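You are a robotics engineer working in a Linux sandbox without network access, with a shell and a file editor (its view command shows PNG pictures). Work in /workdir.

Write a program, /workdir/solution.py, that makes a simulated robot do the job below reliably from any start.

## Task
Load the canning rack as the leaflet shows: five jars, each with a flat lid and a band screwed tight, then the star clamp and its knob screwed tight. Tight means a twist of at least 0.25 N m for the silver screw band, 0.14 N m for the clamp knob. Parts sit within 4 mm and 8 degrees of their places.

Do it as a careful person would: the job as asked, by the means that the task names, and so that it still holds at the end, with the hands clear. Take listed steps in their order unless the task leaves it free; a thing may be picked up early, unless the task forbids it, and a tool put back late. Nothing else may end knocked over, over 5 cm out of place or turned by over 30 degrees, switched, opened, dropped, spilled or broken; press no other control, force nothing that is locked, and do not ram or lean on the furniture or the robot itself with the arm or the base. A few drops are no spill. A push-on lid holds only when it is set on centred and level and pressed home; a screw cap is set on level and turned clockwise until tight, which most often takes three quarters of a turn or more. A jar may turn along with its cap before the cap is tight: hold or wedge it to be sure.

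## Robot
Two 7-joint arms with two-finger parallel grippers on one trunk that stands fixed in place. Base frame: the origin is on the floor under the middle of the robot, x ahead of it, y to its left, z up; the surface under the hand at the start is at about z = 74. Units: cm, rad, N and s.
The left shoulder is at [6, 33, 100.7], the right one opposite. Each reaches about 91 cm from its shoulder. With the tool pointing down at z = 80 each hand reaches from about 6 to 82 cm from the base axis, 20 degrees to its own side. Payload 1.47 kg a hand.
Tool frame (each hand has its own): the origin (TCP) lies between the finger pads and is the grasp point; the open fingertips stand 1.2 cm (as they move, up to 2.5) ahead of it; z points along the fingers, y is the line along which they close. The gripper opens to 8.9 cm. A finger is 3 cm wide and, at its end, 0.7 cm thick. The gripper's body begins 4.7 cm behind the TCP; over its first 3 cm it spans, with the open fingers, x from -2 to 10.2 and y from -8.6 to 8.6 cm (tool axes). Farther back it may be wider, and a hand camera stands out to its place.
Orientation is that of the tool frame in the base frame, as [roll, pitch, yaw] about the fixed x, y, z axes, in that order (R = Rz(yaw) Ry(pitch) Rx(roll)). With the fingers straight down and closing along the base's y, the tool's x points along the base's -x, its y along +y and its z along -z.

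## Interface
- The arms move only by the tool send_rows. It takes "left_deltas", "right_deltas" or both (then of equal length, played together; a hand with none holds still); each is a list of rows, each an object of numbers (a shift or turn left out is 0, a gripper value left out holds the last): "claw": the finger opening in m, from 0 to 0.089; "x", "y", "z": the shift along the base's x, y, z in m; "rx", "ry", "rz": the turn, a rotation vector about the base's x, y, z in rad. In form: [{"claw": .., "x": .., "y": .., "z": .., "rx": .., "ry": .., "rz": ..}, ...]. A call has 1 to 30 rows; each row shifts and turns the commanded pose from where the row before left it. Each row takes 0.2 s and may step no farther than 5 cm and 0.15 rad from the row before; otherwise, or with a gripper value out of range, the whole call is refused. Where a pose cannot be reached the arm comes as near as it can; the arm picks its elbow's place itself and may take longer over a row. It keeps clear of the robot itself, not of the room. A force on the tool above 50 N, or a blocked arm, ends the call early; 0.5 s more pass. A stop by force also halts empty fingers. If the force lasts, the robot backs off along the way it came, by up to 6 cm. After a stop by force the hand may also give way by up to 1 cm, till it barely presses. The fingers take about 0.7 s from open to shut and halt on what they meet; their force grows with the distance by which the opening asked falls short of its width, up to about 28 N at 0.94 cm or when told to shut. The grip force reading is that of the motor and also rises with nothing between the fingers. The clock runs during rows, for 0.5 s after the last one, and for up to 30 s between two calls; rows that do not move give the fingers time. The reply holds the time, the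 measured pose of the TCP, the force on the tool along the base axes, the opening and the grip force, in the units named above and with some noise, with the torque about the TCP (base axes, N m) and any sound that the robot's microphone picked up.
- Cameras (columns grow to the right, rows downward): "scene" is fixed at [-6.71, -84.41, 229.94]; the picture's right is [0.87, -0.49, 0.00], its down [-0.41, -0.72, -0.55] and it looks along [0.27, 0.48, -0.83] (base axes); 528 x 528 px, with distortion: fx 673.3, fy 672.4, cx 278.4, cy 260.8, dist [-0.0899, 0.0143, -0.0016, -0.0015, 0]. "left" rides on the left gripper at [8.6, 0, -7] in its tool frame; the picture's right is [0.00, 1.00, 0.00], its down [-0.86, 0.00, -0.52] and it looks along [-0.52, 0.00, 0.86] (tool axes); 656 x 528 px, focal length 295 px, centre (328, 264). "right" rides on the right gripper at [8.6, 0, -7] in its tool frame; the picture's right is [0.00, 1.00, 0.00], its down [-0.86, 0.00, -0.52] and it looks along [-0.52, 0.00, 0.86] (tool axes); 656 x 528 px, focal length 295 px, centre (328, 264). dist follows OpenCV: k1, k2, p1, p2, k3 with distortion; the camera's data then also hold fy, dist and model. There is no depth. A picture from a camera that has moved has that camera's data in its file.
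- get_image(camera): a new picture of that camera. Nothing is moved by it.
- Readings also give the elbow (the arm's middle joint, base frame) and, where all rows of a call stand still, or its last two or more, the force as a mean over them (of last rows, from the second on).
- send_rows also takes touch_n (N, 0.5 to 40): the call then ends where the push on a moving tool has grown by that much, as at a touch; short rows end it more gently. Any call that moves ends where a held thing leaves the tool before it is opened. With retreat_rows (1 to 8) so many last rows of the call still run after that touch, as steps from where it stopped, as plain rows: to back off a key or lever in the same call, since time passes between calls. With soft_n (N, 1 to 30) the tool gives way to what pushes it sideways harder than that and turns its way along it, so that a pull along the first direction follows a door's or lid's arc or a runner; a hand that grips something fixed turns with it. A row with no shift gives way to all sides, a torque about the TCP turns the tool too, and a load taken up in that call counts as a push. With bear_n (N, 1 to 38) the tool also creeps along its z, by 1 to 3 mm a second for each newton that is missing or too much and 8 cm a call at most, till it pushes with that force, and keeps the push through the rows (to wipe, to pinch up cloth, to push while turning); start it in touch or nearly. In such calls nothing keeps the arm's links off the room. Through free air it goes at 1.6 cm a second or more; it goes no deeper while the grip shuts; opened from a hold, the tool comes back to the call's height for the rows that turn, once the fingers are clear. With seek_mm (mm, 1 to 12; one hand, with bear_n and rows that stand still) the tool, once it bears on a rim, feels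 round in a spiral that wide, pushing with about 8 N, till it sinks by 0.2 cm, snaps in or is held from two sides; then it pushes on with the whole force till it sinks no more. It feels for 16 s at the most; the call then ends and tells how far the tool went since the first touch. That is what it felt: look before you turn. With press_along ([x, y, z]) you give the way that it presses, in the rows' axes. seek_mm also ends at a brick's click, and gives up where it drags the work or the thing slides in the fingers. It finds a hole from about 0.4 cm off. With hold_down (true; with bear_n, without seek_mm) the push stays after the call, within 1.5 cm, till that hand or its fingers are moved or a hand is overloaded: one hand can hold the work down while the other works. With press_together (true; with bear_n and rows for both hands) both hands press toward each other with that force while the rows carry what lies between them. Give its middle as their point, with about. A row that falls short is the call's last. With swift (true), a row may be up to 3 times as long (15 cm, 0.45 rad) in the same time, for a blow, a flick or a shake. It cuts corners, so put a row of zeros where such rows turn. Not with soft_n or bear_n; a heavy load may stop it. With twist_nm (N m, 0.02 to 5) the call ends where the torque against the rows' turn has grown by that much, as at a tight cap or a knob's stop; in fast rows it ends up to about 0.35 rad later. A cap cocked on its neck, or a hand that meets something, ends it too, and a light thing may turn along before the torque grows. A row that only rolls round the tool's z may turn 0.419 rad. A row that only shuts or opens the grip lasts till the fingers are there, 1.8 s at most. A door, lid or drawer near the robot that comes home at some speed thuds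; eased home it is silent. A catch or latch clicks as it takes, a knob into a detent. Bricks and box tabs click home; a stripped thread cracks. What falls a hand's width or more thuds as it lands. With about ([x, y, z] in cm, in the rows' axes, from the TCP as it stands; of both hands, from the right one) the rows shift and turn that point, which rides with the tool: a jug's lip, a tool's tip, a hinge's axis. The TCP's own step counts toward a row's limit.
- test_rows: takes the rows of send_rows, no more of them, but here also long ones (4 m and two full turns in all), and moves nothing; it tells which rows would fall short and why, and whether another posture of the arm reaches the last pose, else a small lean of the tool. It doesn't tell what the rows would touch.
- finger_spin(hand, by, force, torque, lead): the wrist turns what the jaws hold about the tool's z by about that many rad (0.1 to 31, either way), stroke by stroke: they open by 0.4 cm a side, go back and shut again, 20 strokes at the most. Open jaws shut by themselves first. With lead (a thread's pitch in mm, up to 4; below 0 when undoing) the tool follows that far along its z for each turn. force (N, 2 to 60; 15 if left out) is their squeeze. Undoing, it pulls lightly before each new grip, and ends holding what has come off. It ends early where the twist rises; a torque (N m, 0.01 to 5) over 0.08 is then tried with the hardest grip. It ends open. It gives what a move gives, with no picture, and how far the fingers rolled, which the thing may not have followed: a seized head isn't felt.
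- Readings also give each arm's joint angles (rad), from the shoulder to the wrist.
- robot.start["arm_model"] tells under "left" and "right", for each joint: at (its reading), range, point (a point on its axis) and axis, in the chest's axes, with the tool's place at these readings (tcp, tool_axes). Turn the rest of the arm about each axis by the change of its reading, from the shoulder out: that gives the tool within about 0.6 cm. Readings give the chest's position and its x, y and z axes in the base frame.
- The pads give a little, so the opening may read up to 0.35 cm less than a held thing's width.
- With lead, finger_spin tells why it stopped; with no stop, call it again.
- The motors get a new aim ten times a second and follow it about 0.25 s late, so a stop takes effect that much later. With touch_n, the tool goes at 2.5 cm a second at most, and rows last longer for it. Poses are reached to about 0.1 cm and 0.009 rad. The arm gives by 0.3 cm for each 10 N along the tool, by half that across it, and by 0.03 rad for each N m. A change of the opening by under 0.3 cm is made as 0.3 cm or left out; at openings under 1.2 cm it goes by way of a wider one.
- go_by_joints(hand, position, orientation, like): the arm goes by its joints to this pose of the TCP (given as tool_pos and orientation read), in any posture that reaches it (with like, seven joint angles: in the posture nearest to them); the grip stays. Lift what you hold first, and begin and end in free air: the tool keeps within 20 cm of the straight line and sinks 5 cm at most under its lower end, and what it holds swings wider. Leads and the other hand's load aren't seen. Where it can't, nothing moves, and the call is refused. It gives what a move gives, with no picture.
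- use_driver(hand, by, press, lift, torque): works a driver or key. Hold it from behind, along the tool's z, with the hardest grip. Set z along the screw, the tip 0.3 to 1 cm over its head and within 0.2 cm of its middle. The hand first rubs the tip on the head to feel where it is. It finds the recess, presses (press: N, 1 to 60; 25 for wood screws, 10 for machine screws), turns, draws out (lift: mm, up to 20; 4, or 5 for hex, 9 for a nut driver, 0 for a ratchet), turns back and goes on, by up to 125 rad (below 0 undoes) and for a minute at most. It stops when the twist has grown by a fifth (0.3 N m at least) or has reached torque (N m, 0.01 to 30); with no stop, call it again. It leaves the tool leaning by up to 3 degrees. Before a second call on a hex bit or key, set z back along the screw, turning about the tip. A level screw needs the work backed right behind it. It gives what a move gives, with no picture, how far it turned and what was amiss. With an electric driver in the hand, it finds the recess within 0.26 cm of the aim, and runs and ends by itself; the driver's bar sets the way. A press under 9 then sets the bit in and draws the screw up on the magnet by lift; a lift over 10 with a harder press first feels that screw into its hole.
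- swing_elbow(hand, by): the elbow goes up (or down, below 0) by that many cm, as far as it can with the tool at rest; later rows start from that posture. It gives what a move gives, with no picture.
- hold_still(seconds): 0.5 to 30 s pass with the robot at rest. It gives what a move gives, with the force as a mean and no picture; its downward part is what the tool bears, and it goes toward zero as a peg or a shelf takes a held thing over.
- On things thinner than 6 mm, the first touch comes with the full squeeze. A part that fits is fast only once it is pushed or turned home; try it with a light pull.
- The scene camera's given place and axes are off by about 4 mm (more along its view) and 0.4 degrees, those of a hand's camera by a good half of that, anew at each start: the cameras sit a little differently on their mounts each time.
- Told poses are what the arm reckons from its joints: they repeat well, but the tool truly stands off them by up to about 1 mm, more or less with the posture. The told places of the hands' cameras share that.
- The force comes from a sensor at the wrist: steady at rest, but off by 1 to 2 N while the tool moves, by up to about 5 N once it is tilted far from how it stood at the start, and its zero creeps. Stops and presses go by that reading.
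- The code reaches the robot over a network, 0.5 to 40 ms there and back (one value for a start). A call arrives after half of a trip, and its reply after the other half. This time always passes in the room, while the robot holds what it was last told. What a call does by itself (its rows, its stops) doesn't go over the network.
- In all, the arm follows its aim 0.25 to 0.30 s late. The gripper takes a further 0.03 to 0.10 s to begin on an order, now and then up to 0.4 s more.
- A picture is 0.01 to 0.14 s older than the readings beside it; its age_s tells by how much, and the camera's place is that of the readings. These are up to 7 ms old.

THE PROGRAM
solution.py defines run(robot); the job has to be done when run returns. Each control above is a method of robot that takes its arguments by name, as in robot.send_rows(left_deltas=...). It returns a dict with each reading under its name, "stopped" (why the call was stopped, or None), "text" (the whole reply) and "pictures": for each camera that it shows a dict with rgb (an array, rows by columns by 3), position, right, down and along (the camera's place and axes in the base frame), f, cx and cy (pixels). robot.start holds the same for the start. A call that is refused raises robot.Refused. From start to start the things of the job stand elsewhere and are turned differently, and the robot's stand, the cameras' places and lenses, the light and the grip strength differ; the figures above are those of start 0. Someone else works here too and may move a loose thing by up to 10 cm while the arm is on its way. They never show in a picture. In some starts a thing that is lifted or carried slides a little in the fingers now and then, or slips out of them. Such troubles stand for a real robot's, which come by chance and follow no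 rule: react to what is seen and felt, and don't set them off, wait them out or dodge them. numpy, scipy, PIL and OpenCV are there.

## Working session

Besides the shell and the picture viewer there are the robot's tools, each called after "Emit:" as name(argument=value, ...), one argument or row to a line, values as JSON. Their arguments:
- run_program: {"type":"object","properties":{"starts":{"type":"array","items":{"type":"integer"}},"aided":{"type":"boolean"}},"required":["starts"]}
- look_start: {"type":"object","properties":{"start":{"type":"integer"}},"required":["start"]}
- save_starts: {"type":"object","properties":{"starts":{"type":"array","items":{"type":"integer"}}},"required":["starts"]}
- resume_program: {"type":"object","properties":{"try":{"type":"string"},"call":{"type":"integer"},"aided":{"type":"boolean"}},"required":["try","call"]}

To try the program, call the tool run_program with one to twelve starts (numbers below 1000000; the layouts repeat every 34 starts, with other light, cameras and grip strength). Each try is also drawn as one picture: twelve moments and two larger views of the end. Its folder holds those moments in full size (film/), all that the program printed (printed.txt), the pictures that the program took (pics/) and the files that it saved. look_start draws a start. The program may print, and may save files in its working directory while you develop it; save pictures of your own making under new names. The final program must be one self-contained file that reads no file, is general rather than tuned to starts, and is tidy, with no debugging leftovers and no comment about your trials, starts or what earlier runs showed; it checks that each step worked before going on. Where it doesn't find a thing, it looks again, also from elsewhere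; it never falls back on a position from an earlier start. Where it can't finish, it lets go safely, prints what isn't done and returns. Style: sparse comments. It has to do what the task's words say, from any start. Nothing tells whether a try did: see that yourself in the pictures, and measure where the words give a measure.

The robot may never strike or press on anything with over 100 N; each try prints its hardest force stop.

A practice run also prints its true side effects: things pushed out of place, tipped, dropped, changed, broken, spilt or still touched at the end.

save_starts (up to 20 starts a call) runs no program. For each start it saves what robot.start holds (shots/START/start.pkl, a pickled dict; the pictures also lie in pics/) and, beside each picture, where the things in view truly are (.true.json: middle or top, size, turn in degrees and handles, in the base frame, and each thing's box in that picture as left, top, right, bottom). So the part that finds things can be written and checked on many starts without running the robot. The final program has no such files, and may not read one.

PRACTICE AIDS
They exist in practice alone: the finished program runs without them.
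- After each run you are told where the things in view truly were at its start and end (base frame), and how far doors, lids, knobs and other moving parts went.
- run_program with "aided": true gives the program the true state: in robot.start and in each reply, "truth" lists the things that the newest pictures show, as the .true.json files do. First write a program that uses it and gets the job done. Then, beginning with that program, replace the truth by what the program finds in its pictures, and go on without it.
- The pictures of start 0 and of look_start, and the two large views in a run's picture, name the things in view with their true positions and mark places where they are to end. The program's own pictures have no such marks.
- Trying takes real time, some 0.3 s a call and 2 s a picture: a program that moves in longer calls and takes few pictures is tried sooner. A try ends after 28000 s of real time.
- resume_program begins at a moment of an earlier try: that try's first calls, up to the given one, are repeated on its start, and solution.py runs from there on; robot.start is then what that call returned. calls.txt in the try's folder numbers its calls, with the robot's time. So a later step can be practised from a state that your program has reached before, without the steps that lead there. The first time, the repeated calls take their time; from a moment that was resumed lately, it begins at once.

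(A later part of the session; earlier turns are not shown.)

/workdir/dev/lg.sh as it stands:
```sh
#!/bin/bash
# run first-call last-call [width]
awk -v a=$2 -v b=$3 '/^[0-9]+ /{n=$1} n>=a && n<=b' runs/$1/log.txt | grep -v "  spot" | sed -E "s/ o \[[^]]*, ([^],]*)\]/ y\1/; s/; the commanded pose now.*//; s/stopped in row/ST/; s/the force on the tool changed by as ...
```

Emit:
run_program(
  starts=[94,73,77,78,82,110,127,109,133,138,115,132],
  aided=true,
)

```text
start 94: the program ran to its end; ended at 1362 s after 708 calls; force stops 0; side effects: none; picture: runs/030_start94/film.png
truly, at the start (base frame, cm): round canning rack middle [59.4, 26.0, 79.6], turned 91.0 degrees; open strawberry jam jar middle [41.4, 33.4, 77.6], turned -18.0 degrees; flat gold lid middle [74.9, -1.4, 76.0], turned -94.0 degrees; open strawberry jam jar middle [45.7, 45.0, 77.6], turned -63.0 degrees; flat gold lid middle [74.4, -9.6, 76.0], turned -94.0 degrees; open strawberry jam jar middle [49.6, 68.0, 77.6], turned 99.0 degrees; flat gold lid middle [73.9, -17.8, 76.0], turned -94.0 degrees; open strawberry jam jar middle [55.6, 44.8, 77.6], turned -90.0 degrees; flat gold lid middle [66.9, -5.1, 76.0], turned -94.0 degrees; open strawberry jam jar middle [52.6, 59.0, 77.6], turned 23.0 degrees; flat gold lid middle [66.4, -13.2, 76.0], turned -94.0 degrees; blue star clamp middle [76.2, 46.8, 77.0], turned -79.0 degrees; silver screw band middle [41.9, 8.0, 74.7], turned 139.0 degrees; silver screw band middle [45.4, -9.9, 74.7], turned -76.0 degrees; silver screw band middle [56.1, -20.0, 74.7], turned -117.0 degrees; silver screw band middle [52.8, 6.6, 74.7], turned -152.0 degrees
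truly, at the end (base frame, cm): round canning rack middle [59.3, 26.0, 79.6], turned 91.0 degrees; open strawberry jam jar middle [65.3, 30.6, 78.3], turned -46.0 degrees; flat gold lid middle [65.5, 21.8, 81.8], turned -87.0 degrees; open strawberry jam jar middle [57.1, 18.8, 78.3], turned -89.0 degrees; flat gold lid middle [51.7, 25.9, 81.8], turned -83.0 degrees; open strawberry jam jar middle [51.7, 25.9, 78.3], turned -13.0 degrees; flat gold lid middle [57.2, 18.8, 81.8], turned -75.0 degrees; open strawberry jam jar middle [65.5, 21.8, 78.3], turned -124.0 degrees; flat gold lid middle [65.3, 30.6, 81.8], turned -82.0 degrees; open strawberry jam jar middle [56.8, 33.1, 78.3], turned -44.0 degrees; flat gold lid middle [56.8, 33.2, 81.8], turned -73.0 degrees; blue star clamp middle [59.7, 25.8, 83.0], turned -126.0 degrees; silver screw band middle [65.3, 30.6, 81.5], turned 148.0 degrees; silver screw band middle [65.5, 21.8, 81.5], turned -50.0 degrees; silver screw band middle [57.1, 18.8, 81.5], turned -107.0 degrees; silver screw band middle [56.8, 33.1, 81.5], turned -115.0 degrees
Trouble: the band is no longer under the hand
Trouble: the band has been moved
Trouble: the left arm did not arrive (stopped in row 9 (left hand): the held thing left the tool; the commanded pose is now the measured one)
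The knob at station 6 is tight: 0.22 N m
The rack is loaded.

start 73: the program ran to its end; ended at 1455 s after 726 calls; force stops 0; side effects: none; picture: runs/030_start73/film.png
truly, at the start (base frame, cm): round canning rack middle [52.1, 9.5, 79.6], turned -91.0 degrees; open strawberry jam jar middle [35.8, 24.9, 77.6], turned -81.0 degrees; flat gold lid middle [62.3, -10.3, 76.0], turned -90.0 degrees; open strawberry jam jar middle [41.7, 43.2, 77.6], turned -157.0 degrees; flat gold lid middle [62.3, -18.5, 76.0], turned -90.0 degrees; open strawberry jam jar middle [32.4, 50.1, 77.6], turned 79.0 degrees; flat gold lid middle [62.3, -26.7, 76.0], turned -90.0 degrees; open strawberry jam jar middle [37.3, 33.6, 77.6], turned -93.0 degrees; flat gold lid middle [54.5, -14.4, 76.0], turned -90.0 degrees; open strawberry jam jar middle [44.0, 57.8, 77.6], turned -88.0 degrees; flat gold lid middle [54.5, -22.6, 76.0], turned -90.0 degrees; blue star clamp middle [61.4, 42.0, 77.0], turned -22.0 degrees; silver screw band middle [35.8, 13.0, 74.7], turned 166.0 degrees; silver screw band middle [35.8, -26.0, 74.7], turned -10.0 degrees; silver screw band middle [44.3, -21.9, 74.7], turned -155.0 degrees; silver screw band middle [39.9, -10.9, 74.7], turned -106.0 degrees
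truly, at the end (base frame, cm): round canning rack middle [52.1, 9.6, 79.6], turned -91.0 degrees; open strawberry jam jar middle [59.6, 9.5, 78.3], turned -63.0 degrees; flat gold lid middle [54.5, 16.7, 81.8], turned -95.0 degrees; open strawberry jam jar middle [54.5, 16.8, 78.3], turned 119.0 degrees; flat gold lid middle [46.0, 14.0, 81.8], turned -58.0 degrees; open strawberry jam jar middle [45.9, 5.2, 78.3], turned 5.0 degrees; flat gold lid middle [45.9, 5.1, 81.8], turned -64.0 degrees; open strawberry jam jar middle [54.4, 2.4, 78.3], turned -140.0 degrees; flat gold lid middle [59.6, 9.5, 81.8], turned -81.0 degrees; open strawberry jam jar middle [46.0, 14.1, 78.3], turned -106.0 degrees; flat gold lid middle [54.5, 2.4, 81.8], turned -61.0 degrees; blue star clamp middle [52.5, 9.5, 83.0], turned -91.0 degrees; silver screw band middle [54.5, 16.8, 81.5], turned -63.0 degrees; silver screw band middle [54.4, 2.4, 81.5], turned 2.0 degrees; silver screw band middle [46.0, 14.1, 81.5], turned -140.0 degrees; silver screw band middle [59.6, 9.5, 81.5], turned -97.0 degrees
Trouble: the left arm did not arrive (stopped in row 5 (left hand): the held thing left the tool; the commanded pose is now the measured one)
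Trouble: the star did not go down the post
The knob at station 6 is tight: 0.21 N m
The rack is loaded.

start 77: the program ran to its end; ended at 1427 s after 741 calls; force stops 0; side effects: none; picture: runs/030_start77/film.png
truly, at the start (base frame, cm): round canning rack middle [64.2, 17.6, 79.6], turned -85.0 degrees; open strawberry jam jar middle [49.0, 37.0, 77.6], turned 142.0 degrees; flat gold lid middle [77.1, -4.4, 76.0], turned -80.0 degrees; open strawberry jam jar middle [52.3, 46.7, 77.6], turned -93.0 degrees; flat gold lid middle [78.5, -12.5, 76.0], turned -80.0 degrees; open strawberry jam jar middle [59.0, 66.9, 77.6], turned 66.0 degrees; flat gold lid middle [79.9, -20.6, 76.0], turned -80.0 degrees; open strawberry jam jar middle [58.5, 34.9, 77.6], turned -179.0 degrees; flat gold lid middle [70.1, -9.8, 76.0], turned -80.0 degrees; open strawberry jam jar middle [53.9, 55.7, 77.6], turned -70.0 degrees; flat gold lid middle [71.5, -17.9, 76.0], turned -80.0 degrees; blue star clamp middle [73.1, 54.6, 77.0], turned -24.0 degrees; silver screw band middle [51.3, 0.6, 74.7], turned -15.0 degrees; silver screw band middle [59.5, -20.9, 74.7], turned 166.0 degrees; silver screw band middle [49.5, -10.0, 74.7], turned -48.0 degrees; silver screw band middle [48.5, -27.6, 74.7], turned -33.0 degrees
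truly, at the end (base frame, cm): round canning rack middle [64.2, 17.6, 79.6], turned -85.0 degrees; open strawberry jam jar middle [67.2, 10.7, 78.3], turned 102.0 degrees; flat gold lid middle [65.8, 24.9, 81.8], turned -7.0 degrees; open strawberry jam jar middle [65.8, 24.9, 78.3], turned -145.0 degrees; flat gold lid middle [58.6, 12.6, 81.8], turned -63.0 degrees; open strawberry jam jar middle [57.6, 21.4, 78.3], turned 47.0 degrees; flat gold lid middle [57.6, 21.3, 81.8], turned -78.0 degrees; open strawberry jam jar middle [71.7, 18.3, 78.3], turned 154.0 degrees; flat gold lid middle [71.7, 18.3, 81.8], turned -67.0 degrees; open strawberry jam jar middle [58.6, 12.5, 78.3], turned -120.0 degrees; flat gold lid middle [67.2, 10.7, 81.8], turned -62.0 degrees; blue star clamp middle [64.7, 17.6, 83.0], turned -80.0 degrees; silver screw band middle [71.7, 18.3, 81.5], turned -10.0 degrees; silver screw band middle [57.6, 21.4, 81.5], turned 170.0 degrees; silver screw band middle [67.2, 10.7, 81.5], turned -50.0 degrees; silver screw band middle [58.6, 12.5, 81.5], turned -9.0 degrees
Trouble: the jar is no longer under the hand
Trouble: the jar has been moved
Trouble: the jar did not get through to its place
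The knob at station 6 is tight: 0.24 N m
The rack is loaded.

start 78: the program ran to its end; ended at 1296 s after 644 calls; force stops 0; side effects: none; picture: runs/030_start78/film.png
truly, at the start (base frame, cm): round canning rack middle [55.5, 10.0, 79.6], turned -90.0 degrees; open strawberry jam jar middle [48.1, 26.7, 77.6], turned -132.0 degrees; flat gold lid middle [67.4, -9.5, 76.0], turned -90.0 degrees; open strawberry jam jar middle [36.9, 33.5, 77.6], turned 118.0 degrees; flat gold lid middle [67.3, -17.7, 76.0], turned -90.0 degrees; open strawberry jam jar middle [42.1, 58.4, 77.6], turned 152.0 degrees; flat gold lid middle [67.3, -25.9, 76.0], turned -90.0 degrees; open strawberry jam jar middle [39.6, 17.7, 77.6], turned -88.0 degrees; flat gold lid middle [59.5, -13.6, 76.0], turned -90.0 degrees; open strawberry jam jar middle [46.8, 41.2, 77.6], turned 89.0 degrees; flat gold lid middle [59.5, -21.8, 76.0], turned -90.0 degrees; blue star clamp middle [65.8, 33.6, 77.0], turned -64.0 degrees; silver screw band middle [40.3, -7.5, 74.7], turned 13.0 degrees; silver screw band middle [53.2, -40.9, 74.7], turned 42.0 degrees; silver screw band middle [39.9, -19.5, 74.7], turned 132.0 degrees; silver screw band middle [43.6, -29.6, 74.7], turned 177.0 degrees
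truly, at the end (base frame, cm): round canning rack middle [55.0, 10.1, 79.6], turned -90.0 degrees; open strawberry jam jar middle [62.6, 10.3, 78.3], turned -152.0 degrees; flat gold lid middle [62.6, 10.3, 81.8], turned -91.0 degrees; open strawberry jam jar middle [57.2, 17.3, 78.3], turned 62.0 degrees; flat gold lid middle [48.8, 14.5, 81.8], turned -83.0 degrees; open strawberry jam jar middle [48.8, 14.5, 78.3], turned 131.0 degrees; flat gold lid middle [48.9, 5.6, 81.8], turned -70.0 degrees; open strawberry jam jar middle [57.5, 3.0, 78.3], turned -100.0 degrees; flat gold lid middle [57.3, 17.3, 81.8], turned -78.0 degrees; open strawberry jam jar middle [48.9, 5.6, 78.3], turned 39.0 degrees; flat gold lid middle [57.5, 3.0, 81.8], turned -59.0 degrees; blue star clamp middle [55.5, 10.1, 83.0], turned -90.0 degrees; silver screw band middle [62.6, 10.3, 81.5], turned 20.0 degrees; silver screw band middle [48.9, 5.6, 81.5], turned 74.0 degrees; silver screw band middle [48.8, 14.5, 81.5], turned 150.0 degrees; silver screw band middle [57.5, 3.0, 81.5], turned -149.0 degrees
The knob at station 6 is tight: 0.20 N m
The rack is loaded.

start 82: the program ran to its end; ended at 1264 s after 639 calls; force stops 0; side effects: none; picture: runs/030_start82/film.png
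truly, at the start (base frame, cm): round canning rack middle [61.2, 10.9, 79.6], turned 100.0 degrees; open strawberry jam jar middle [42.0, 33.8, 77.6], turned -136.0 degrees; flat gold lid middle [68.4, -10.1, 76.0], turned -66.0 degrees; open strawberry jam jar middle [37.9, 44.6, 77.6], turned -111.0 degrees; flat gold lid middle [71.7, -17.6, 76.0], turned -66.0 degrees; open strawberry jam jar middle [43.2, 58.7, 77.6], turned 165.0 degrees; flat gold lid middle [75.0, -25.1, 76.0], turned -66.0 degrees; open strawberry jam jar middle [50.9, 33.1, 77.6], turned -90.0 degrees; flat gold lid middle [62.9, -17.0, 76.0], turned -66.0 degrees; open strawberry jam jar middle [48.0, 45.6, 77.6], turned -94.0 degrees; flat gold lid middle [66.2, -24.5, 76.0], turned -66.0 degrees; blue star clamp middle [68.7, 40.3, 77.0], turned -36.0 degrees; silver screw band middle [41.2, -11.1, 74.7], turned 84.0 degrees; silver screw band middle [41.5, 0.4, 74.7], turned 72.0 degrees; silver screw band middle [40.3, -35.7, 74.7], turned -3.0 degrees; silver screw band middle [49.9, -12.9, 74.7], turned 109.0 degrees
truly, at the end (base frame, cm): round canning rack middle [61.2, 10.9, 79.6], turned 100.0 degrees; open strawberry jam jar middle [66.4, 16.4, 78.3], turned -162.0 degrees; flat gold lid middle [66.4, 16.4, 81.8], turned -41.0 degrees; open strawberry jam jar middle [57.6, 17.6, 78.3], turned -152.0 degrees; flat gold lid middle [57.6, 17.5, 81.8], turned -43.0 degrees; open strawberry jam jar middle [53.8, 9.6, 78.3], turned 79.0 degrees; flat gold lid middle [53.8, 9.5, 81.8], turned -38.0 degrees; open strawberry jam jar middle [68.1, 7.6, 78.3], turned -119.0 degrees; flat gold lid middle [68.1, 7.6, 81.8], turned -60.0 degrees; open strawberry jam jar middle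 [60.3, 3.5, 78.3], turned -158.0 degrees; flat gold lid middle [60.2, 3.5, 81.8], turned -48.0 degrees; blue star clamp middle [61.5, 11.3, 83.0], turned -39.0 degrees; silver screw band middle [57.6, 17.6, 81.5], turned 91.0 degrees; silver screw band middle [66.4, 16.4, 81.5], turned 78.0 degrees; silver screw band middle [53.8, 9.6, 81.5], turned 29.0 degrees; silver screw band middle [68.1, 7.6, 81.5], turned 119.0 degrees
The knob at station 6 is tight: 0.23 N m
The rack is loaded.

start 110: the program ran to its end; ended at 1354 s after 688 calls; force stops 0; side effects: none; picture: runs/030_start110/film.png
truly, at the start (base frame, cm): round canning rack middle [68.0, 7.5, 79.6], turned -1.0 degrees; open strawberry jam jar middle [50.3, 21.8, 77.6], turned -162.0 degrees; flat gold lid middle [76.9, -11.8, 76.0], turned -94.0 degrees; open strawberry jam jar middle [59.1, 31.3, 77.6], turned -18.0 degrees; flat gold lid middle [76.3, -20.0, 76.0], turned -94.0 degrees; open strawberry jam jar middle [51.6, 45.6, 77.6], turned 24.0 degrees; flat gold lid middle [75.8, -28.2, 76.0], turned -94.0 degrees; open strawberry jam jar middle [49.5, 9.6, 77.6], turned -3.0 degrees; flat gold lid middle [68.8, -15.4, 76.0], turned -94.0 degrees; open strawberry jam jar middle [60.6, 41.8, 77.6], turned -93.0 degrees; flat gold lid middle [68.3, -23.6, 76.0], turned -94.0 degrees; blue star clamp middle [81.7, 40.4, 77.0], turned -90.0 degrees; silver screw band middle [46.4, -0.9, 74.7], turned -87.0 degrees; silver screw band middle [49.5, -14.4, 74.7], turned -82.0 degrees; silver screw band middle [57.8, -34.9, 74.7], turned -148.0 degrees; silver screw band middle [58.3, -12.4, 74.7], turned 6.0 degrees
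truly, at the end (base frame, cm): round canning rack middle [67.9, 7.6, 79.6], turned -1.0 degrees; open strawberry jam jar middle [63.5, 1.5, 78.3], turned -165.0 degrees; flat gold lid middle [75.1, 9.9, 81.8], turned -41.0 degrees; open strawberry jam jar middle [75.0, 9.9, 78.3], turned -55.0 degrees; flat gold lid middle [72.1, 1.5, 81.8], turned -96.0 degrees; open strawberry jam jar middle [60.7, 9.9, 78.3], turned -83.0 degrees; flat gold lid middle [63.5, 1.5, 81.8], turned -75.0 degrees; open strawberry jam jar middle [72.1, 1.5, 78.3], turned -24.0 degrees; flat gold lid middle [67.9, 15.1, 81.8], turned -60.0 degrees; open strawberry jam jar middle [67.9, 15.1, 78.3], turned -152.0 degrees; flat gold lid middle [60.8, 10.0, 81.8], turned -73.0 degrees; blue star clamp middle [68.2, 7.2, 83.0], turned -145.0 degrees; silver screw band middle [67.9, 15.1, 81.5], turned -109.0 degrees; silver screw band middle [72.1, 1.5, 81.5], turned -91.0 degrees; silver screw band middle [63.5, 1.5, 81.5], turned -139.0 degrees; silver screw band middle [75.0, 9.9, 81.5], turned 7.0 degrees
The knob at station 6 is tight: 0.21 N m
The rack is loaded.

start 127: the program ran to its end; ended at 1296 s after 635 calls; force stops 0; side effects: none; picture: runs/030_start127/film.png
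truly, at the start (base frame, cm): round canning rack middle [52.5, 9.7, 79.6], turned -96.0 degrees; open strawberry jam jar middle [33.8, 16.7, 77.6], turned -157.0 degrees; flat gold lid middle [66.6, -8.6, 76.0], turned -90.0 degrees; open strawberry jam jar middle [36.1, 30.9, 77.6], turned 107.0 degrees; flat gold lid middle [66.6, -16.8, 76.0], turned -90.0 degrees; open strawberry jam jar middle [36.3, 51.3, 77.6], turned -51.0 degrees; flat gold lid middle [66.6, -25.0, 76.0], turned -90.0 degrees; open strawberry jam jar middle [44.8, 33.4, 77.6], turned -105.0 degrees; flat gold lid middle [58.8, -12.7, 76.0], turned -90.0 degrees; open strawberry jam jar middle [45.0, 43.7, 77.6], turned 92.0 degrees; flat gold lid middle [58.8, -20.9, 76.0], turned -90.0 degrees; blue star clamp middle [72.0, 34.3, 77.0], turned -81.0 degrees; silver screw band middle [35.1, -3.5, 74.7], turned 152.0 degrees; silver screw band middle [38.3, -38.7, 74.7], turned 31.0 degrees; silver screw band middle [35.9, -16.9, 74.7], turned -72.0 degrees; silver screw band middle [47.7, -8.5, 74.7], turned 154.0 degrees
truly, at the end (base frame, cm): round canning rack middle [52.4, 9.8, 79.6], turned -96.0 degrees; open strawberry jam jar middle [60.0, 9.1, 78.3], turned -153.0 degrees; flat gold lid middle [55.4, 16.6, 81.8], turned -95.0 degrees; open strawberry jam jar middle [55.4, 16.7, 78.3], turned 51.0 degrees; flat gold lid middle [46.7, 14.8, 81.8], turned -56.0 degrees; open strawberry jam jar middle [46.7, 14.8, 78.3], turned -79.0 degrees; flat gold lid middle [45.9, 5.9, 81.8], turned -65.0 degrees; open strawberry jam jar middle [54.1, 2.3, 78.3], turned -145.0 degrees; flat gold lid middle [60.0, 9.1, 81.8], turned -73.0 degrees; open strawberry jam jar middle [45.9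, 5.9, 78.3], turned 33.0 degrees; flat gold lid middle [54.1, 2.4, 81.8], turned -67.0 degrees; blue star clamp middle [52.9, 9.8, 83.0], turned -96.0 degrees; silver screw band middle [60.0, 9.1, 81.5], turned 165.0 degrees; silver screw band middle [45.9, 5.9, 81.5], turned 57.0 degrees; silver screw band middle [46.7, 14.8, 81.5], turned -57.0 degrees; silver screw band middle [55.4, 16.7, 81.5], turned -170.0 degrees
The knob at station 6 is tight: 0.21 N m
The rack is loaded.

start 109: the program ran to its end; ended at 1365 s after 661 calls; force stops 0; side effects: none; picture: runs/030_start109/film.png
truly, at the start (base frame, cm): round canning rack middle [61.6, 9.1, 79.6], turned -175.0 degrees; open strawberry jam jar middle [44.3, 22.9, 77.6], turned -68.0 degrees; flat gold lid middle [73.7, -11.2, 76.0], turned -89.0 degrees; open strawberry jam jar middle [49.0, 43.3, 77.6], turned -117.0 degrees; flat gold lid middle [73.9, -19.4, 76.0], turned -89.0 degrees; open strawberry jam jar middle [43.5, 54.7, 77.6], turned -132.0 degrees; flat gold lid middle [74.0, -27.6, 76.0], turned -89.0 degrees; open strawberry jam jar middle [55.7, 29.0, 77.6], turned -176.0 degrees; flat gold lid middle [66.0, -15.5, 76.0], turned -89.0 degrees; open strawberry jam jar middle [58.1, 59.2, 77.6], turned -60.0 degrees; flat gold lid middle [66.1, -23.7, 76.0], turned -89.0 degrees; blue star clamp middle [72.3, 41.0, 77.0], turned -58.0 degrees; silver screw band middle [44.4, -5.0, 74.7], turned -175.0 degrees; silver screw band middle [50.1, -13.5, 74.7], turned 91.0 degrees; silver screw band middle [51.6, -22.9, 74.7], turned 15.0 degrees; silver screw band middle [43.4, 3.8, 74.7], turned -155.0 degrees
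truly, at the end (base frame, cm): round canning rack middle [61.5, 9.2, 79.6], turned -175.0 degrees; open strawberry jam jar middle [62.2, 1.6, 78.3], turned -90.0 degrees; flat gold lid middle [65.4, 15.7, 81.8], turned -69.0 degrees; open strawberry jam jar middle [65.4, 15.7, 78.3], turned 164.0 degrees; flat gold lid middle [56.6, 14.9, 81.8], turned -69.0 degrees; open strawberry jam jar middle [54.5, 6.2, 78.3], turned 147.0 degrees; flat gold lid middle [54.5, 6.2, 81.8], turned -66.0 degrees; open strawberry jam jar middle [68.8, 7.6, 78.3], turned 162.0 degrees; flat gold lid middle [68.9, 7.5, 81.8], turned -72.0 degrees; open strawberry jam jar middle [56.6, 14.9, 78.3], turned -90.0 degrees; flat gold lid middle [62.2, 1.6, 81.8], turned -77.0 degrees; blue star clamp middle [61.9, 9.0, 83.0], turned -104.0 degrees; silver screw band middle [68.8, 7.6, 81.5], turned -165.0 degrees; silver screw band middle [56.6, 14.9, 81.5], turned 98.0 degrees; silver screw band middle [62.2, 1.6, 81.5], turned 24.0 degrees; silver screw band middle [65.4, 15.7, 81.5], turned -131.0 degrees
The knob at station 6 is tight: 0.20 N m
The rack is loaded.

start 133: the program ran to its end; ended at 1317 s after 672 calls; force stops 0; side effects: none; picture: runs/030_start133/film.png
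truly, at the start (base frame, cm): round canning rack middle [63.0, 4.0, 79.6], turned -75.0 degrees; open strawberry jam jar middle [50.1, 24.4, 77.6], turned 89.0 degrees; flat gold lid middle [69.9, -15.7, 76.0], turned -92.0 degrees; open strawberry jam jar middle [40.5, 33.0, 77.6], turned -80.0 degrees; flat gold lid middle [69.6, -23.9, 76.0], turned -92.0 degrees; open strawberry jam jar middle [41.5, 48.7, 77.6], turned -27.0 degrees; flat gold lid middle [69.3, -32.1, 76.0], turned -92.0 degrees; open strawberry jam jar middle [42.9, 3.3, 77.6], turned 61.0 degrees; flat gold lid middle [62.0, -19.6, 76.0], turned -92.0 degrees; open strawberry jam jar middle [61.0, 51.1, 77.6], turned -96.0 degrees; flat gold lid middle [61.7, -27.8, 76.0], turned -92.0 degrees; blue star clamp middle [68.6, 30.0, 77.0], turned -73.0 degrees; silver screw band middle [41.6, -28.6, 74.7], turned 174.0 degrees; silver screw band middle [42.8, -7.1, 74.7], turned -75.0 degrees; silver screw band middle [45.3, -18.2, 74.7], turned -175.0 degrees; silver screw band middle [41.5, -36.3, 74.7], turned 9.0 degrees
truly, at the end (base frame, cm): round canning rack middle [62.9, 4.0, 79.6], turned -75.0 degrees; open strawberry jam jar middle [70.1, 6.1, 78.3], turned 38.0 degrees; flat gold lid middle [70.2, 6.1, 81.8], turned -73.0 degrees; open strawberry jam jar middle [58.2, -1.9, 78.3], turned -108.0 degrees; flat gold lid middle [67.1, -2.3, 81.8], turned -86.0 degrees; open strawberry jam jar middle [55.9, 6.6, 78.3], turned -140.0 degrees; flat gold lid middle [58.2, -1.9, 81.8], turned -78.0 degrees; open strawberry jam jar middle [67.1, -2.3, 78.3], turned 6.0 degrees; flat gold lid middle [63.3, 11.6, 81.8], turned -75.0 degrees; open strawberry jam jar middle [63.2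, 11.6, 78.3], turned -161.0 degrees; flat gold lid middle [55.9, 6.7, 81.8], turned -72.0 degrees; blue star clamp middle [63.3, 4.1, 83.0], turned -77.0 degrees; silver screw band middle [55.9, 6.6, 81.5], turned 141.0 degrees; silver screw band middle [70.1, 6.1, 81.5], turned -62.0 degrees; silver screw band middle [63.2, 11.6, 81.5], turned -177.0 degrees; silver screw band middle [58.2, -1.9, 81.5], turned 13.0 degrees
Trouble: the jar slipped out of the hand
Centring [-0.39 -0.1   0.  ]
The knob at station 6 is tight: 0.21 N m
The rack is loaded.

start 138: the program ran to its end; ended at 1330 s after 666 calls; force stops 0; side effects: none; picture: runs/030_start138/film.png
truly, at the start (base frame, cm): round canning rack middle [58.1, 26.9, 79.6], turned 171.0 degrees; open strawberry jam jar middle [57.9, 66.0, 77.6], turned -94.0 degrees; flat gold lid middle [67.3, -0.3, 76.0], turned -90.0 degrees; open strawberry jam jar middle [40.3, 42.0, 77.6], turned -103.0 degrees; flat gold lid middle [67.3, -8.5, 76.0], turned -90.0 degrees; open strawberry jam jar middle [48.8, 62.2, 77.6], turned -36.0 degrees; flat gold lid middle [67.3, -16.7, 76.0], turned -90.0 degrees; open strawberry jam jar middle [40.0, 30.3, 77.6], turned 6.0 degrees; flat gold lid middle [59.5, -4.4, 76.0], turned -90.0 degrees; open strawberry jam jar middle [47.6, 53.0, 77.6], turned -92.0 degrees; flat gold lid middle [59.5, -12.6, 76.0], turned -90.0 degrees; blue star clamp middle [63.2, 52.0, 77.0], turned -68.0 degrees; silver screw band middle [41.2, 2.2, 74.7], turned 94.0 degrees; silver screw band middle [47.4, -8.5, 74.7], turned 130.0 degrees; silver screw band middle [37.4, -16.6, 74.7], turned 96.0 degrees; silver screw band middle [59.0, -30.6, 74.7],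 turned 117.0 degrees
truly, at the end (base frame, cm): round canning rack middle [57.7, 27.0, 79.6], turned 170.0 degrees; open strawberry jam jar middle [50.2, 25.8, 78.3], turned 167.0 degrees; flat gold lid middle [63.1, 32.3, 81.8], turned -34.0 degrees; open strawberry jam jar middle [63.0, 32.3, 78.3], turned -129.0 degrees; flat gold lid middle [50.1, 25.7, 81.8], turned -105.0 degrees; open strawberry jam jar middle [54.2, 33.7, 78.3], turned -86.0 degrees; flat gold lid middle [56.4, 19.5, 81.8], turned -68.0 degrees; open strawberry jam jar middle [64.4, 23.6, 78.3], turned -11.0 degrees; flat gold lid middle [54.2, 33.7, 81.8], turned -76.0 degrees; open strawberry jam jar middle [56.5, 19.5, 78.3], turned -119.0 degrees; flat gold lid middle [64.4, 23.5, 81.8], turned -69.0 degrees; blue star clamp middle [58.1, 26.8, 83.0], turned -118.0 degrees; silver screw band middle [54.2, 33.7, 81.5], turned 106.0 degrees; silver screw band middle [64.4, 23.6, 81.5], turned 129.0 degrees; silver screw band middle [50.2, 25.8, 81.5], turned 144.0 degrees; silver screw band middle [56.5, 19.5, 81.5], turned 145.0 degrees
The knob at station 6 is tight: 0.21 N m
The rack is loaded.

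start 115: the program ran to its end; ended at 1339 s after 681 calls; force stops 0; side effects: none; picture: runs/030_start115/film.png
truly, at the start (base frame, cm): round canning rack middle [60.9, 19.8, 79.6], turned 82.0 degrees; open strawberry jam jar middle [40.4, 28.5, 77.6], turned -97.0 degrees; flat gold lid middle [66.5, -4.7, 76.0], turned -80.0 degrees; open strawberry jam jar middle [39.4, 48.7, 77.6], turned -100.0 degrees; flat gold lid middle [67.9, -12.8, 76.0], turned -80.0 degrees; open strawberry jam jar middle [46.4, 39.2, 77.6], turned -82.0 degrees; flat gold lid middle [69.3, -20.9, 76.0], turned -80.0 degrees; open strawberry jam jar middle [40.1, 64.2, 77.6], turned -97.0 degrees; flat gold lid middle [59.5, -10.1, 76.0], turned -80.0 degrees; open strawberry jam jar middle [50.7, 53.0, 77.6], turned -92.0 degrees; flat gold lid middle [60.9, -18.2, 76.0], turned -80.0 degrees; blue star clamp middle [68.7, 51.3, 77.0], turned -44.0 degrees; silver screw band middle [43.2, 15.1, 74.7], turned 77.0 degrees; silver screw band middle [40.0, -10.1, 74.7], turned -158.0 degrees; silver screw band middle [40.5, -20.4, 74.7], turned 85.0 degrees; silver screw band middle [44.4, -0.8, 74.7], turned -64.0 degrees
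truly, at the end (base frame, cm): round canning rack middle [60.8, 19.8, 79.6], turned 82.0 degrees; open strawberry jam jar middle [66.3, 14.7, 78.3], turned -116.0 degrees; flat gold lid middle [59.3, 27.2, 81.8], turned -68.0 degrees; open strawberry jam jar middle [57.6, 12.9, 78.3], turned -135.0 degrees; flat gold lid middle [53.3, 20.8, 81.8], turned -59.0 degrees; open strawberry jam jar middle [67.4, 23.5, 78.3], turned -108.0 degrees; flat gold lid middle [57.6, 12.9, 81.8], turned -61.0 degrees; open strawberry jam jar middle [53.3, 20.7, 78.3], turned 140.0 degrees; flat gold lid middle [67.4, 23.5, 81.8], turned -72.0 degrees; open strawberry jam jar middle [59.3, 27.2, 78.3], turned -142.0 degrees; flat gold lid middle [66.3, 14.7, 81.8], turned -63.0 degrees; blue star clamp middle [61.2, 20.0, 83.0], turned -62.0 degrees; silver screw band middle [67.4, 23.5, 81.5], turned 131.0 degrees; silver screw band middle [53.3, 20.7, 81.5], turned -134.0 degrees; silver screw band middle [57.6, 12.9, 81.5], turned 149.0 degrees; silver screw band middle [59.3, 27.2, 81.5], turned -62.0 degrees
Trouble: the jar is no longer under the hand
Trouble: the jar has been moved
Centring [ 0.7  -0.18  0.  ]
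The knob at station 6 is tight: 0.21 N m
The rack is loaded.

start 132: the program ran to its end; ended at 1289 s after 645 calls; force stops 0; side effects: none; picture: runs/030_start132/film.png
truly, at the start (base frame, cm): round canning rack middle [60.5, 25.0, 79.6], turned -90.0 degrees; open strawberry jam jar middle [59.8, 70.5, 77.6], turned -53.0 degrees; flat gold lid middle [72.4, 5.9, 76.0], turned -91.0 degrees; open strawberry jam jar middle [54.1, 44.1, 77.6], turned 136.0 degrees; flat gold lid middle [72.2, -2.3, 76.0], turned -91.0 degrees; open strawberry jam jar middle [45.3, 65.9, 77.6], turned -160.0 degrees; flat gold lid middle [72.0, -10.5, 76.0], turned -91.0 degrees; open strawberry jam jar middle [43.1, 35.3, 77.6], turned 120.0 degrees; flat gold lid middle [64.5, 2.0, 76.0], turned -91.0 degrees; open strawberry jam jar middle [45.2, 55.9, 77.6], turned -121.0 degrees; flat gold lid middle [64.3, -6.2, 76.0], turned -91.0 degrees; blue star clamp middle [70.1, 51.6, 77.0], turned -50.0 degrees; silver screw band middle [44.4, 18.3, 74.7], turned -66.0 degrees; silver screw band middle [45.9, -7.9, 74.7], turned -79.0 degrees; silver screw band middle [48.1, -17.9, 74.7], turned -147.0 degrees; silver screw band middle [54.0, 5.4, 74.7], turned -35.0 degrees
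truly, at the end (base frame, cm): round canning rack middle [60.5, 25.0, 79.6], turned -90.0 degrees; open strawberry jam jar middle [54.3, 29.3, 78.3], turned -70.0 degrees; flat gold lid middle [54.3, 29.3, 81.8], turned -72.0 degrees; open strawberry jam jar middle [68.1, 25.1, 78.3], turned 105.0 degrees; flat gold lid middle [63.0, 17.8, 81.8], turned -82.0 degrees; open strawberry jam jar middle [54.5, 20.7, 78.3], turned 128.0 degrees; flat gold lid middle [54.5, 20.7, 81.8], turned -70.0 degrees; open strawberry jam jar middle [62.9, 17.8, 78.3], turned 92.0 degrees; flat gold lid middle [62.7, 32.2, 81.8], turned -35.0 degrees; open strawberry jam jar middle [62.7, 32.2, 78.3], turned -151.0 degrees; flat gold lid middle [68.1, 25.1, 81.8], turned -80.0 degrees; blue star clamp middle [61.0, 25.0, 83.0], turned -90.0 degrees; silver screw band middle [62.7, 32.2, 81.5], turned -17.0 degrees; silver screw band middle [54.3, 29.3, 81.5], turned -51.0 degrees; silver screw band middle [62.9, 17.8, 81.5], turned -144.0 degrees; silver screw band middle [68.1, 25.1, 81.5], turned -30.0 degrees
The knob at station 6 is tight: 0.20 N m
The rack is loaded.
```

```bash
cd /workdir && cat > dev/tr.sh <<'E'
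#!/bin/bash
# run pattern before after [width]
n=$(awk -v p="$2" '/^[0-9]+ /{n=$1} $0 ~ p {print n; exit}' runs/$1/log.txt)
dev/lg.sh $1 $((n-$3)) $((n+$4)) ${5:-130} | grep -v "^ *loose" | sed -E 's/ J \[[^]]*\]//; s/ Tz [-0-9.]*//'
E
chmod +x dev/tr.sh; dev/tr.sh 030_start73 "star did not go" 7 22; echo ------; dev/tr.sh 030_start77 "did not get through" 4 16
```

```text
574 l t1088 n10 p [48.08,22.99,87.19] y0.117 F [-0.1,-0.7,-1.4] g 3.33 16.3 
 held clamp [ 0.26 -0.39 2.19] tilt 4 yaw -23.0 [48.3,23.4,85.0]
575 l t1095 n12 {'touch_n': 5} p [52.29,9.64,90.02] y0.145 F [-0.5,-0.8,-1.5] g 3.33 16.8 
 held clamp [ 0.18 -0.43 2.22] tilt 4 yaw -21.0 [52.4,10.1,87.8]
576 l t1100 n29 {'touch_n': 4.0} p [52.26,9.59,86.41] y0.145 F [-0.7,-1.4,0.3] g 3.18 16.8 ST 21 (
 held clamp [ 0.18 -0.29 2.21] tilt 5 yaw -28.0 [52.4,9.9,84.2]
seek 1.16
577 l t1104 n3 {'bear_n': 5,'seek_mm': 3,'press_along': [0,0,-1]} p [52.3,9.55,86.35] y0.15 F [-0.8,-1.5,0.7] g 3.18 17.1 
 held clamp [ 0.17 -0.31 2.25] tilt 6 yaw -28.0 [52.4,9.9,84.1]
578 l t1105 n3 p [52.3,9.55,86.35] y0.15 F [-1.0,0.6,-4.3] g 3.18 16.6 
 held clamp [ 0.18 -0.31 2.25] tilt 6 yaw -28.0 [52.4,9.9,84.1]
579 l t1106 n3 p [52.3,9.55,86.38] y0.15 F [-1.2,0.1,-0.5] g 3.18 16.8 
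 held clamp [ 0.17 -0.31 2.28] tilt 6 yaw -28.0 [52.4,9.9,84.1]
580 l t1108 n3 p [52.29,9.56,86.37] y0.15 F [0.8,-3.0,-1.1] g 3.18 16.3 
 held clamp [ 0.18 -0.31 2.27] tilt 6 yaw -28.0 [52.4,9.9,84.1]
581 l t1109 n15 {'touch_n': 4.0} p [52.29,9.56,86.34] y0.15 F [-0.2,-1.3,-0.2] g 3.18 16.4 ST 3 (l
 held clamp [ 0.18 -0.31 2.24] tilt 6 yaw -28.0 [52.4,9.9,84.1]
lower star [ 0.06 -0.06 1.09] [-0.2 -1.3 -0.2]
Trouble: the star did not go down the post
582 l t1109 n1 p [52.29,9.56,86.34] y0.15 F [-0.3,-1.1,-0.1] g 3.18 16.7 
 held clamp [ 0.18 -0.31 2.24] tilt 6 yaw -28.0 [52.4,9.9,84.1]
583 l t1111 n5 p [52.25,9.61,90.01] y0.148 F [-0.4,-1.1,-1.5] g 3.18 16.3 
 held clamp [ 0.22 -0.37 2.31] tilt 5 yaw -28.0 [52.4,10.0,87.7]
584 l t1114 n9 p [48.29,23.93,87.23] y-0.044 F [-0.4,-1.1,-1.5] g 3.18 16.1 
 held clamp [ 0.19 -0.28 2.23] tilt 5 yaw -39.0 [48.5,24.2,85.0]
585 l t1122 n13 {'touch_n': 5} p [36.04,25.94,78.16] y-0.234 F [-0.4,-0.8,-1.4] g 3.18 16.6 
 held clamp [ 0.19 -0.31 2.26] tilt 5 yaw -50.0 [36.3,26.2,75.9]
586 l t1125 n11 {'touch_n': 4.0} p [36.07,26.0,77.02] y-0.232 F [-0.7,-0.8,0.7] g 3.18 16.9 ST 8 (l
 held clamp [ 0.15 -0.35 2.22] tilt 0 yaw -49.0 [36.3,26.3,74.8]
lower star [-0.01 -0.01 0.02] [-0.7 -0.8 0.7]
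587 l t1126 n1 p [36.07,26.0,77.02] y-0.225 F [-0.3,-1.0,0.0] g 4.27 0.0 
588 l t1126 n2 p [36.04,26.05,78.4] y-0.225 F [-0.1,-0.8,0.0] g 4.27 0.1 
589 l t1128 n7 p [36.02,26.03,89.97] y-0.225 F [-0.3,-1.0,-0.1] g 4.27 0.1 
590 r t1129 n1 p [34.96,-49.93,102.99] y-0.529 F [-0.6,0.4,-1.3] g 6.44 0.1 
591 r t1130 n2 p [34.96,-49.93,102.99] y-0.529 F [-0.6,0.4,-1.4] g 6.44 0.0 
== star 5
592 l t1132 n8 p [50.15,10.62,93.97] y-0.473 F [-0.6,-1.0,0.4] g 4.27 0.1 
593 PIC left rack
 measure rack [52.12 9.63 74. ] [-0.01 0.03] yaw -0.014 sup 0.55 scale -0.007
594 l t1133 n1 p [50.14,10.63,93.97] y-0.473 F [-0.5,-1.0,0.2] g 4.69 0.1 
595 l t1136 n13 p [35.03,52.12,102.94] y0.577 F [-0.2,-1.1,-0.1] g 4.69 0.2 
596 l t1139 n10 p [34.04,26.35,89.98] y-0.227 F [-0.6,-0.5,0.1] g 4.69 0.0 
597 PIC left inspect star
 measure star [35.99 26.07 74. ] [-0.01 0.07] yaw -0.546 sup 1.00 scale 0.012
 measure star [36.61 25.89 76.2 ] [-0.04 0.07] yaw -0.546 sup 0.91 scale -0.056
598 l t1141 n6 p [36.0,26.06,79.18] y-0.227 F [-0.4,-0.7,0.1] g 4.69 0.0 
599 PIC left hover star
 measure star [36.05 26.04 74. ] [ 0.06 -0.03] yaw -0.546 sup 0.75 scale 0.016
600 l t1142 n5 {'touch_n': 4.0} p [36.02,26.06,76.96] y-0.229 F [-0.5,-0.7,0.3] g 4.69 0.0 
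601 l t1144 n1 p [36.02,26.06,76.96] y-0.229 F [-0.6,-0.5,0.7] g 3.18 17.4 
 held clamp [ 0.21 -0.31 2.16] tilt 0 yaw -49.0 [36.3,26.3,74.8]
602 l t1145 n3 p [35.96,26.08,78.71] y-0.229 F [-0.5,-0.6,-1.4] g 3.18 16.9 
 held clamp [ 0.29 -0.29 2.11] tilt 1 yaw -49.0 [36.3,26.3,76.6]
603 l t1149 n14 p [39.07,9.95,87.2] y-0.682 F [-0.4,-0.7,-1.3] g 3.18 16.7 
 held clamp [ 0.3 -0.3 2.2] tilt 1 yaw -75.0 [39.5,10.0,85.0]
------
162 l t293 n1 p [58.99,66.97,79.33] y0.564 F [0.8,0.0,0.2] g 5.81 16.4 
 held jar [-0.03 0.06 1.73] tilt 0 yaw 65.0 [59.0,66.9,77.6]
163 l t295 n3 p [59.04,66.89,80.48] y0.563 F [0.7,0.4,-1.7] g 5.81 16.8 
 held jar [0.01 0.11 1.68] tilt 1 yaw 65.0 [59.1,66.8,78.8]
164 l t299 n18 p [56.06,32.04,80.77] y0.506 F [2.9,0.9,2.7] g 5.77 16.3 
 held jar [0.53 0.13 3.17] tilt 0 yaw 72.0 [56.6,32.2,77.6]
165 l t300 n2 p [56.04,32.04,80.77] y0.497 F [1.2,1.1,7.3] g 5.77 16.0 
 held jar [0.56 0.13 3.17] tilt 0 yaw 71.0 [56.6,32.2,77.6]
166 l t301 n12 {'touch_n': 5} p [55.32,31.14,80.75] y0.506 F [-0.7,-1.0,1.8] g 5.77 16.5 ST 2 (left
 held jar [0.47 0.09 3.15] tilt 0 yaw 72.0 [55.8,31.3,77.6]
Trouble: the jar did not get through to its place
167 l t302 n1 p [55.34,31.23,80.73] y0.508 F [0.3,-0.5,0.1] g 5.77 15.5 
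 held jar [0.54 0.12 3.14] tilt 0 yaw 72.0 [55.9,31.4,77.6]
168 l t303 n2 p [55.34,31.24,80.72] y0.508 F [0.6,-0.5,0.4] g 5.77 16.1 
 held jar [0.54 0.13 3.13] tilt 0 yaw 72.0 [55.9,31.4,77.6]
169 l t305 n5 {'touch_n': 5} p [54.02,34.04,80.72] y0.016 F [0.8,-0.1,0.5] g 5.77 16.2 
 held jar [0.54 0.05 3.13] tilt 0 yaw 44.0 [54.6,34.0,77.6]
170 l t306 n12 {'touch_n': 4.0} p [54.02,34.05,80.72] y0.017 F [1.1,0.1,0.8] g 5.77 15.7 ST 3 (lef
 held jar [0.54 0.06 3.13] tilt 0 yaw 44.0 [54.6,34.0,77.6]
lower jar [0.03 0.05 1.39] [1.1 0.1 0.8]
171 l t307 n1 p [54.02,34.04,80.71] y0.016 F [1.0,0.0,0.4] g 6.79 0.1 
172 l t308 n4 p [54.02,34.02,85.19] y0.016 F [0.6,-0.1,-0.2] g 6.83 0.1 
173 l t310 n4 p [53.98,34.04,89.96] y0.017 F [0.6,0.0,0.0] g 6.83 0.1 
174 r t310 n1 p [35.08,-50.02,103.03] y-0.524 F [0.0,-0.4,-0.2] g 8.89 0.0 
175 r t311 n2 p [35.08,-50.02,103.03] y-0.524 F [0.1,-0.3,-0.3] g 8.89 0.0 
== jar 2
176 l t314 n8 p [62.06,18.22,93.96] y-0.255 F [0.9,-0.1,-0.1] g 6.83 0.0 
177 PIC left rack
 measure rack [64.19 17.64 74. ] [-0.03 -0. ] yaw 0.090 sup 0.75 scale -0.022
178 l t314 n1 p [62.06,18.23,93.97] y-0.255 F [0.9,-0.2,0.1] g 7.24 0.0 
179 l t317 n8 p [48.07,33.86,89.94] y0.017 F [0.9,0.0,0.3] g 7.24 0.0 
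180 PIC left inspect jar
 measure jar [54.6 34.03 74. ] [0.6 0.03] yaw -0.547 sup 0.99 scale 0.029
181 l t318 n6 p [54.66,33.99,84.39] y0.024 F [0.8,0.0,0.3] g 7.21 0.1 
182 PIC left hover jar
 measure jar [54.32 34.02 74. ] [-0.28 -0.01] yaw -0.547 sup 0.51 scale 0.056
```

```bash
cd /workdir && dev/tr.sh 030_start94 "Trouble: the left arm did not" 3 14; echo ------; dev/tr.sh 030_start73 "Trouble: the left arm did not" 3 12; echo -----; dev/tr.sh 030_start133 "slipped out" 4 10
```

```text
369 l t682 n5 {'touch_n': 4.0} p [45.45,-9.98,76.42] y-0.829 F [0.9,0.5,0.0] g 6.84 0.0 
370 l t683 n1 p [45.45,-9.96,76.53] y-0.829 F [0.8,0.5,0.0] g 5.48 16.2 
 held band [-0.09 -0. 1.73] tilt 0 yaw -76.0 [45.4,-9.9,74.8]
371 l t685 n3 p [45.43,-9.96,77.73] y-0.829 F [0.9,0.5,-0.3] g 5.48 16.7 
 held band [-0.06 -0.02 1.73] tilt 0 yaw -76.0 [45.4,-9.9,76.0]
372 l t687 n13 p [55.89,4.94,77.84] y-0.539 F [2.0,2.1,0.0] g 4.8 0.7 ST 9 (left hand): the held thi
Trouble: the left arm did not arrive (ST 9 (left hand): the held thing left the tool; the commanded pose is now the measured one)
373 l t688 n1 p [55.69,4.6,77.84] y-0.545 F [0.8,0.4,0.5] g 4.8 0.2 
374 l t689 n1 p [55.69,4.6,77.83] y-0.545 F [0.7,0.8,-0.1] g 6.2 0.1 
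375 l t691 n8 p [55.73,4.54,90.08] y-0.546 F [0.9,0.5,0.1] g 6.2 0.1 
376 r t692 n1 p [35.03,-49.95,103.03] y-0.531 F [-0.1,0.0,-0.1] g 5.8 0.2 
377 r t693 n2 p [35.03,-49.96,103.03] y-0.531 F [0.0,0.0,0.3] g 5.8 0.1 
378 l t695 n8 p [57.17,26.36,93.94] y-0.126 F [1.0,0.5,-0.5] g 6.2 0.1 
379 PIC left rack
 measure rack [59.48 25.98 74. ] [ 0.02 -0.01] yaw -0.619 sup 0.55 scale -0.005
380 l t696 n5 p [59.72,22.67,90.5] y-0.19 F [0.8,0.5,-0.3] g 6.2 0.1 
381 PIC left confirm band
 measure band [65.4 21.61 81.1 ] [-0.19 -0.02] yaw -0.619 sup 0.31 scale 0.034
382 l t699 n7 p [60.32,20.5,94.46] y0.213 F [1.1,0.7,-0.2] g 6.2 0.2 
383 PIC left confirm band
 measure band [65.97 21.2 81.1 ] [ 0.38 -0.43] yaw -0.619 sup 0.35 scale 0.039
384 l t701 n10 p [61.9,24.17,99.55] y-0.588 F [1.1,0.4,0.0] g 6.2 0.1 
385 PIC left confirm band
 measure band [66.08 21.9 81.1 ] [0.49 0.27] yaw -0.619 sup 0.33 scale 0.053
386 l t703 n7 p [57.26,26.26,93.94] y-0.134 F [0.9,0.6,-0.3] g 6.2 0.1 
------
526 l t1021 n4 {'touch_n': 4.0} p [61.26,41.74,79.24] y0.159 F [-0.2,-1.2,0.1] g 4.65 0.0 
527 l t1022 n1 p [61.31,41.65,79.27] y0.159 F [-0.3,-1.2,0.3] g 3.18 15.2 
 held clamp [ 0.14 -0.33 2.27] tilt 0 yaw -26.0 [61.4,42.0,77.0]
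528 l t1024 n5 p [61.25,41.68,82.5] y0.159 F [-0.2,-1.1,-1.7] g 3.18 14.6 
 held clamp [ 0.19 -0.29 2.3 ] tilt 0 yaw -26.0 [61.4,42.0,80.2]
529 l t1025 n12 p [52.55,33.43,82.43] y0.169 F [-0.3,-1.2,-0.2] g 2.62 0.0 ST 5 (left hand): the held
Trouble: the left arm did not arrive (ST 5 (left hand): the held thing left the tool; the commanded pose is now the measured one)
530 l t1026 n1 p [52.53,33.44,82.45] y0.169 F [-0.4,-1.0,0.0] g 2.62 0.0 
531 l t1027 n1 p [52.53,33.43,82.44] y0.169 F [-0.3,-1.0,0.1] g 4.03 0.0 
532 l t1029 n5 p [52.52,33.47,89.98] y0.171 F [-0.2,-1.3,-0.2] g 4.03 0.1 
533 r t1029 n1 p [34.9,-49.89,102.97] y-0.531 F [-0.7,0.3,-1.1] g 6.44 0.1 
534 r t1030 n2 p [34.9,-49.89,102.97] y-0.531 F [-0.8,0.4,-1.0] g 6.44 0.1 
535 l t1033 n9 p [50.11,10.6,93.95] y-0.468 F [-0.2,-0.8,0.3] g 4.03 0.1 
536 PIC left rack
 measure rack [52.15 9.6 74. ] [ 0.01 -0.01] yaw -0.014 sup 0.56 scale -0.021
537 l t1034 n4 p [49.24,11.14,94.02] y-0.468 F [0.0,-1.2,0.0] g 4.03 0.1 
538 PIC left confirm star
 measure star [52.15 9.6 82.25] [0. 0.] yaw -0.014 sup 0.00 scale 0.000
539 l t1036 n7 p [50.07,9.69,97.98] y-0.076 F [-0.1,-0.8,-0.2] g 4.03 0.1 
540 PIC left confirm star
 measure star [52.6 9.77 82.25] [0.45 0.17] yaw -0.042 sup 0.06 scale -0.017
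541 l t1038 n10 p [51.79,9.98,102.95] y-0.864 F [-0.3,-1.1,0.1] g 4.03 0.0 
-----
74 l t143 n12 {'touch_n': 5} p [70.23,5.84,84.11] y-0.401 F [0.2,0.1,-2.2] g 5.57 15.9 
 held jar [-2.2 -0. 2.91] tilt 0 yaw 61.0 [68.2,6.7,81.2]
75 l t145 n26 {'touch_n': 7.0} p [70.35,5.81,83.53] y-0.401 F [-0.1,0.1,-1.4] g 5.57 16.1 ST 7 (left h
 held jar [-2.23 -0.02 2.83] tilt 1 yaw 61.0 [68.3,6.7,80.7]
seek 3.57
76 l t162 n3 {'bear_n': 5,'seek_mm': 3,'press_along': [0,0,-1]} p [70.0,5.61,83.52] y-0.407 F [0.5,0.0,2.9] g 5.38 15.3 J
 held jar [-2.53 -0.09 2.83] tilt 0 yaw 60.0 [67.7,6.7,80.7]
77 l t164 n3 p [70.08,5.64,83.73] y-0.415 F [0.1,0.0,-2.3] g 5.38 15.0 
 held jar [-2.5 -0.05 2.84] tilt 0 yaw 60.0 [67.8,6.7,80.9]
78 l t165 n30 {'touch_n': 7.0} p [70.19,5.57,83.51] y-0.415 F [-0.3,0.1,-1.9] g 5.38 14.4 ST 7 (le
 held jar [-2.54 -0.11 2.82] tilt 1 yaw 60.0 [67.9,6.7,80.7]
lower jar [-0.08 -0.31 3.55] [-0.3 0.1 -1.9]
Trouble: the jar slipped out of the hand
79 l t166 n1 p [70.09,5.57,83.53] y-0.415 F [0.1,-0.1,-2.2] g 5.38 14.8 
 held jar [-2.5 -0.01 2.84] tilt 1 yaw 60.0 [67.8,6.6,80.7]
80 l t167 n1 p [70.1,5.57,83.55] y-0.415 F [0.1,0.1,-0.2] g 6.78 0.1 
81 l t169 n5 p [70.07,5.67,89.9] y-0.415 F [0.1,-0.5,0.0] g 6.78 0.0 
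82 r t169 n1 p [35.03,-49.98,103.06] y-0.532 F [0.2,-0.1,0.2] g 6.85 0.2 
83 r t170 n2 p [35.03,-49.98,103.06] y-0.532 F [0.2,-0.1,0.5] g 6.85 0.1 
84 l t172 n6 p [60.95,4.92,94.06] y-0.47 F [0.1,-0.1,0.1] g 6.78 0.1 
85 PIC left rack
 measure rack [62.95 3.95 74. ] [0.01 0.02] yaw 0.261 sup 0.89 scale 0.030
86 l t174 n5 p [64.76,8.21,90.43] y-0.401 F [0.1,0.0,-0.1] g 6.78 0.0 
87 PIC left confirm jar
 measure jar [70.78 5.66 74.7 ] [ 0.58 -0.22] yaw 0.261 sup 0.47 scale 0.093
88 l t176 n7 p [64.98,5.87,94.53] y-0.002 F [0.1,0.1,-0.1] g 6.78 0.2 
```

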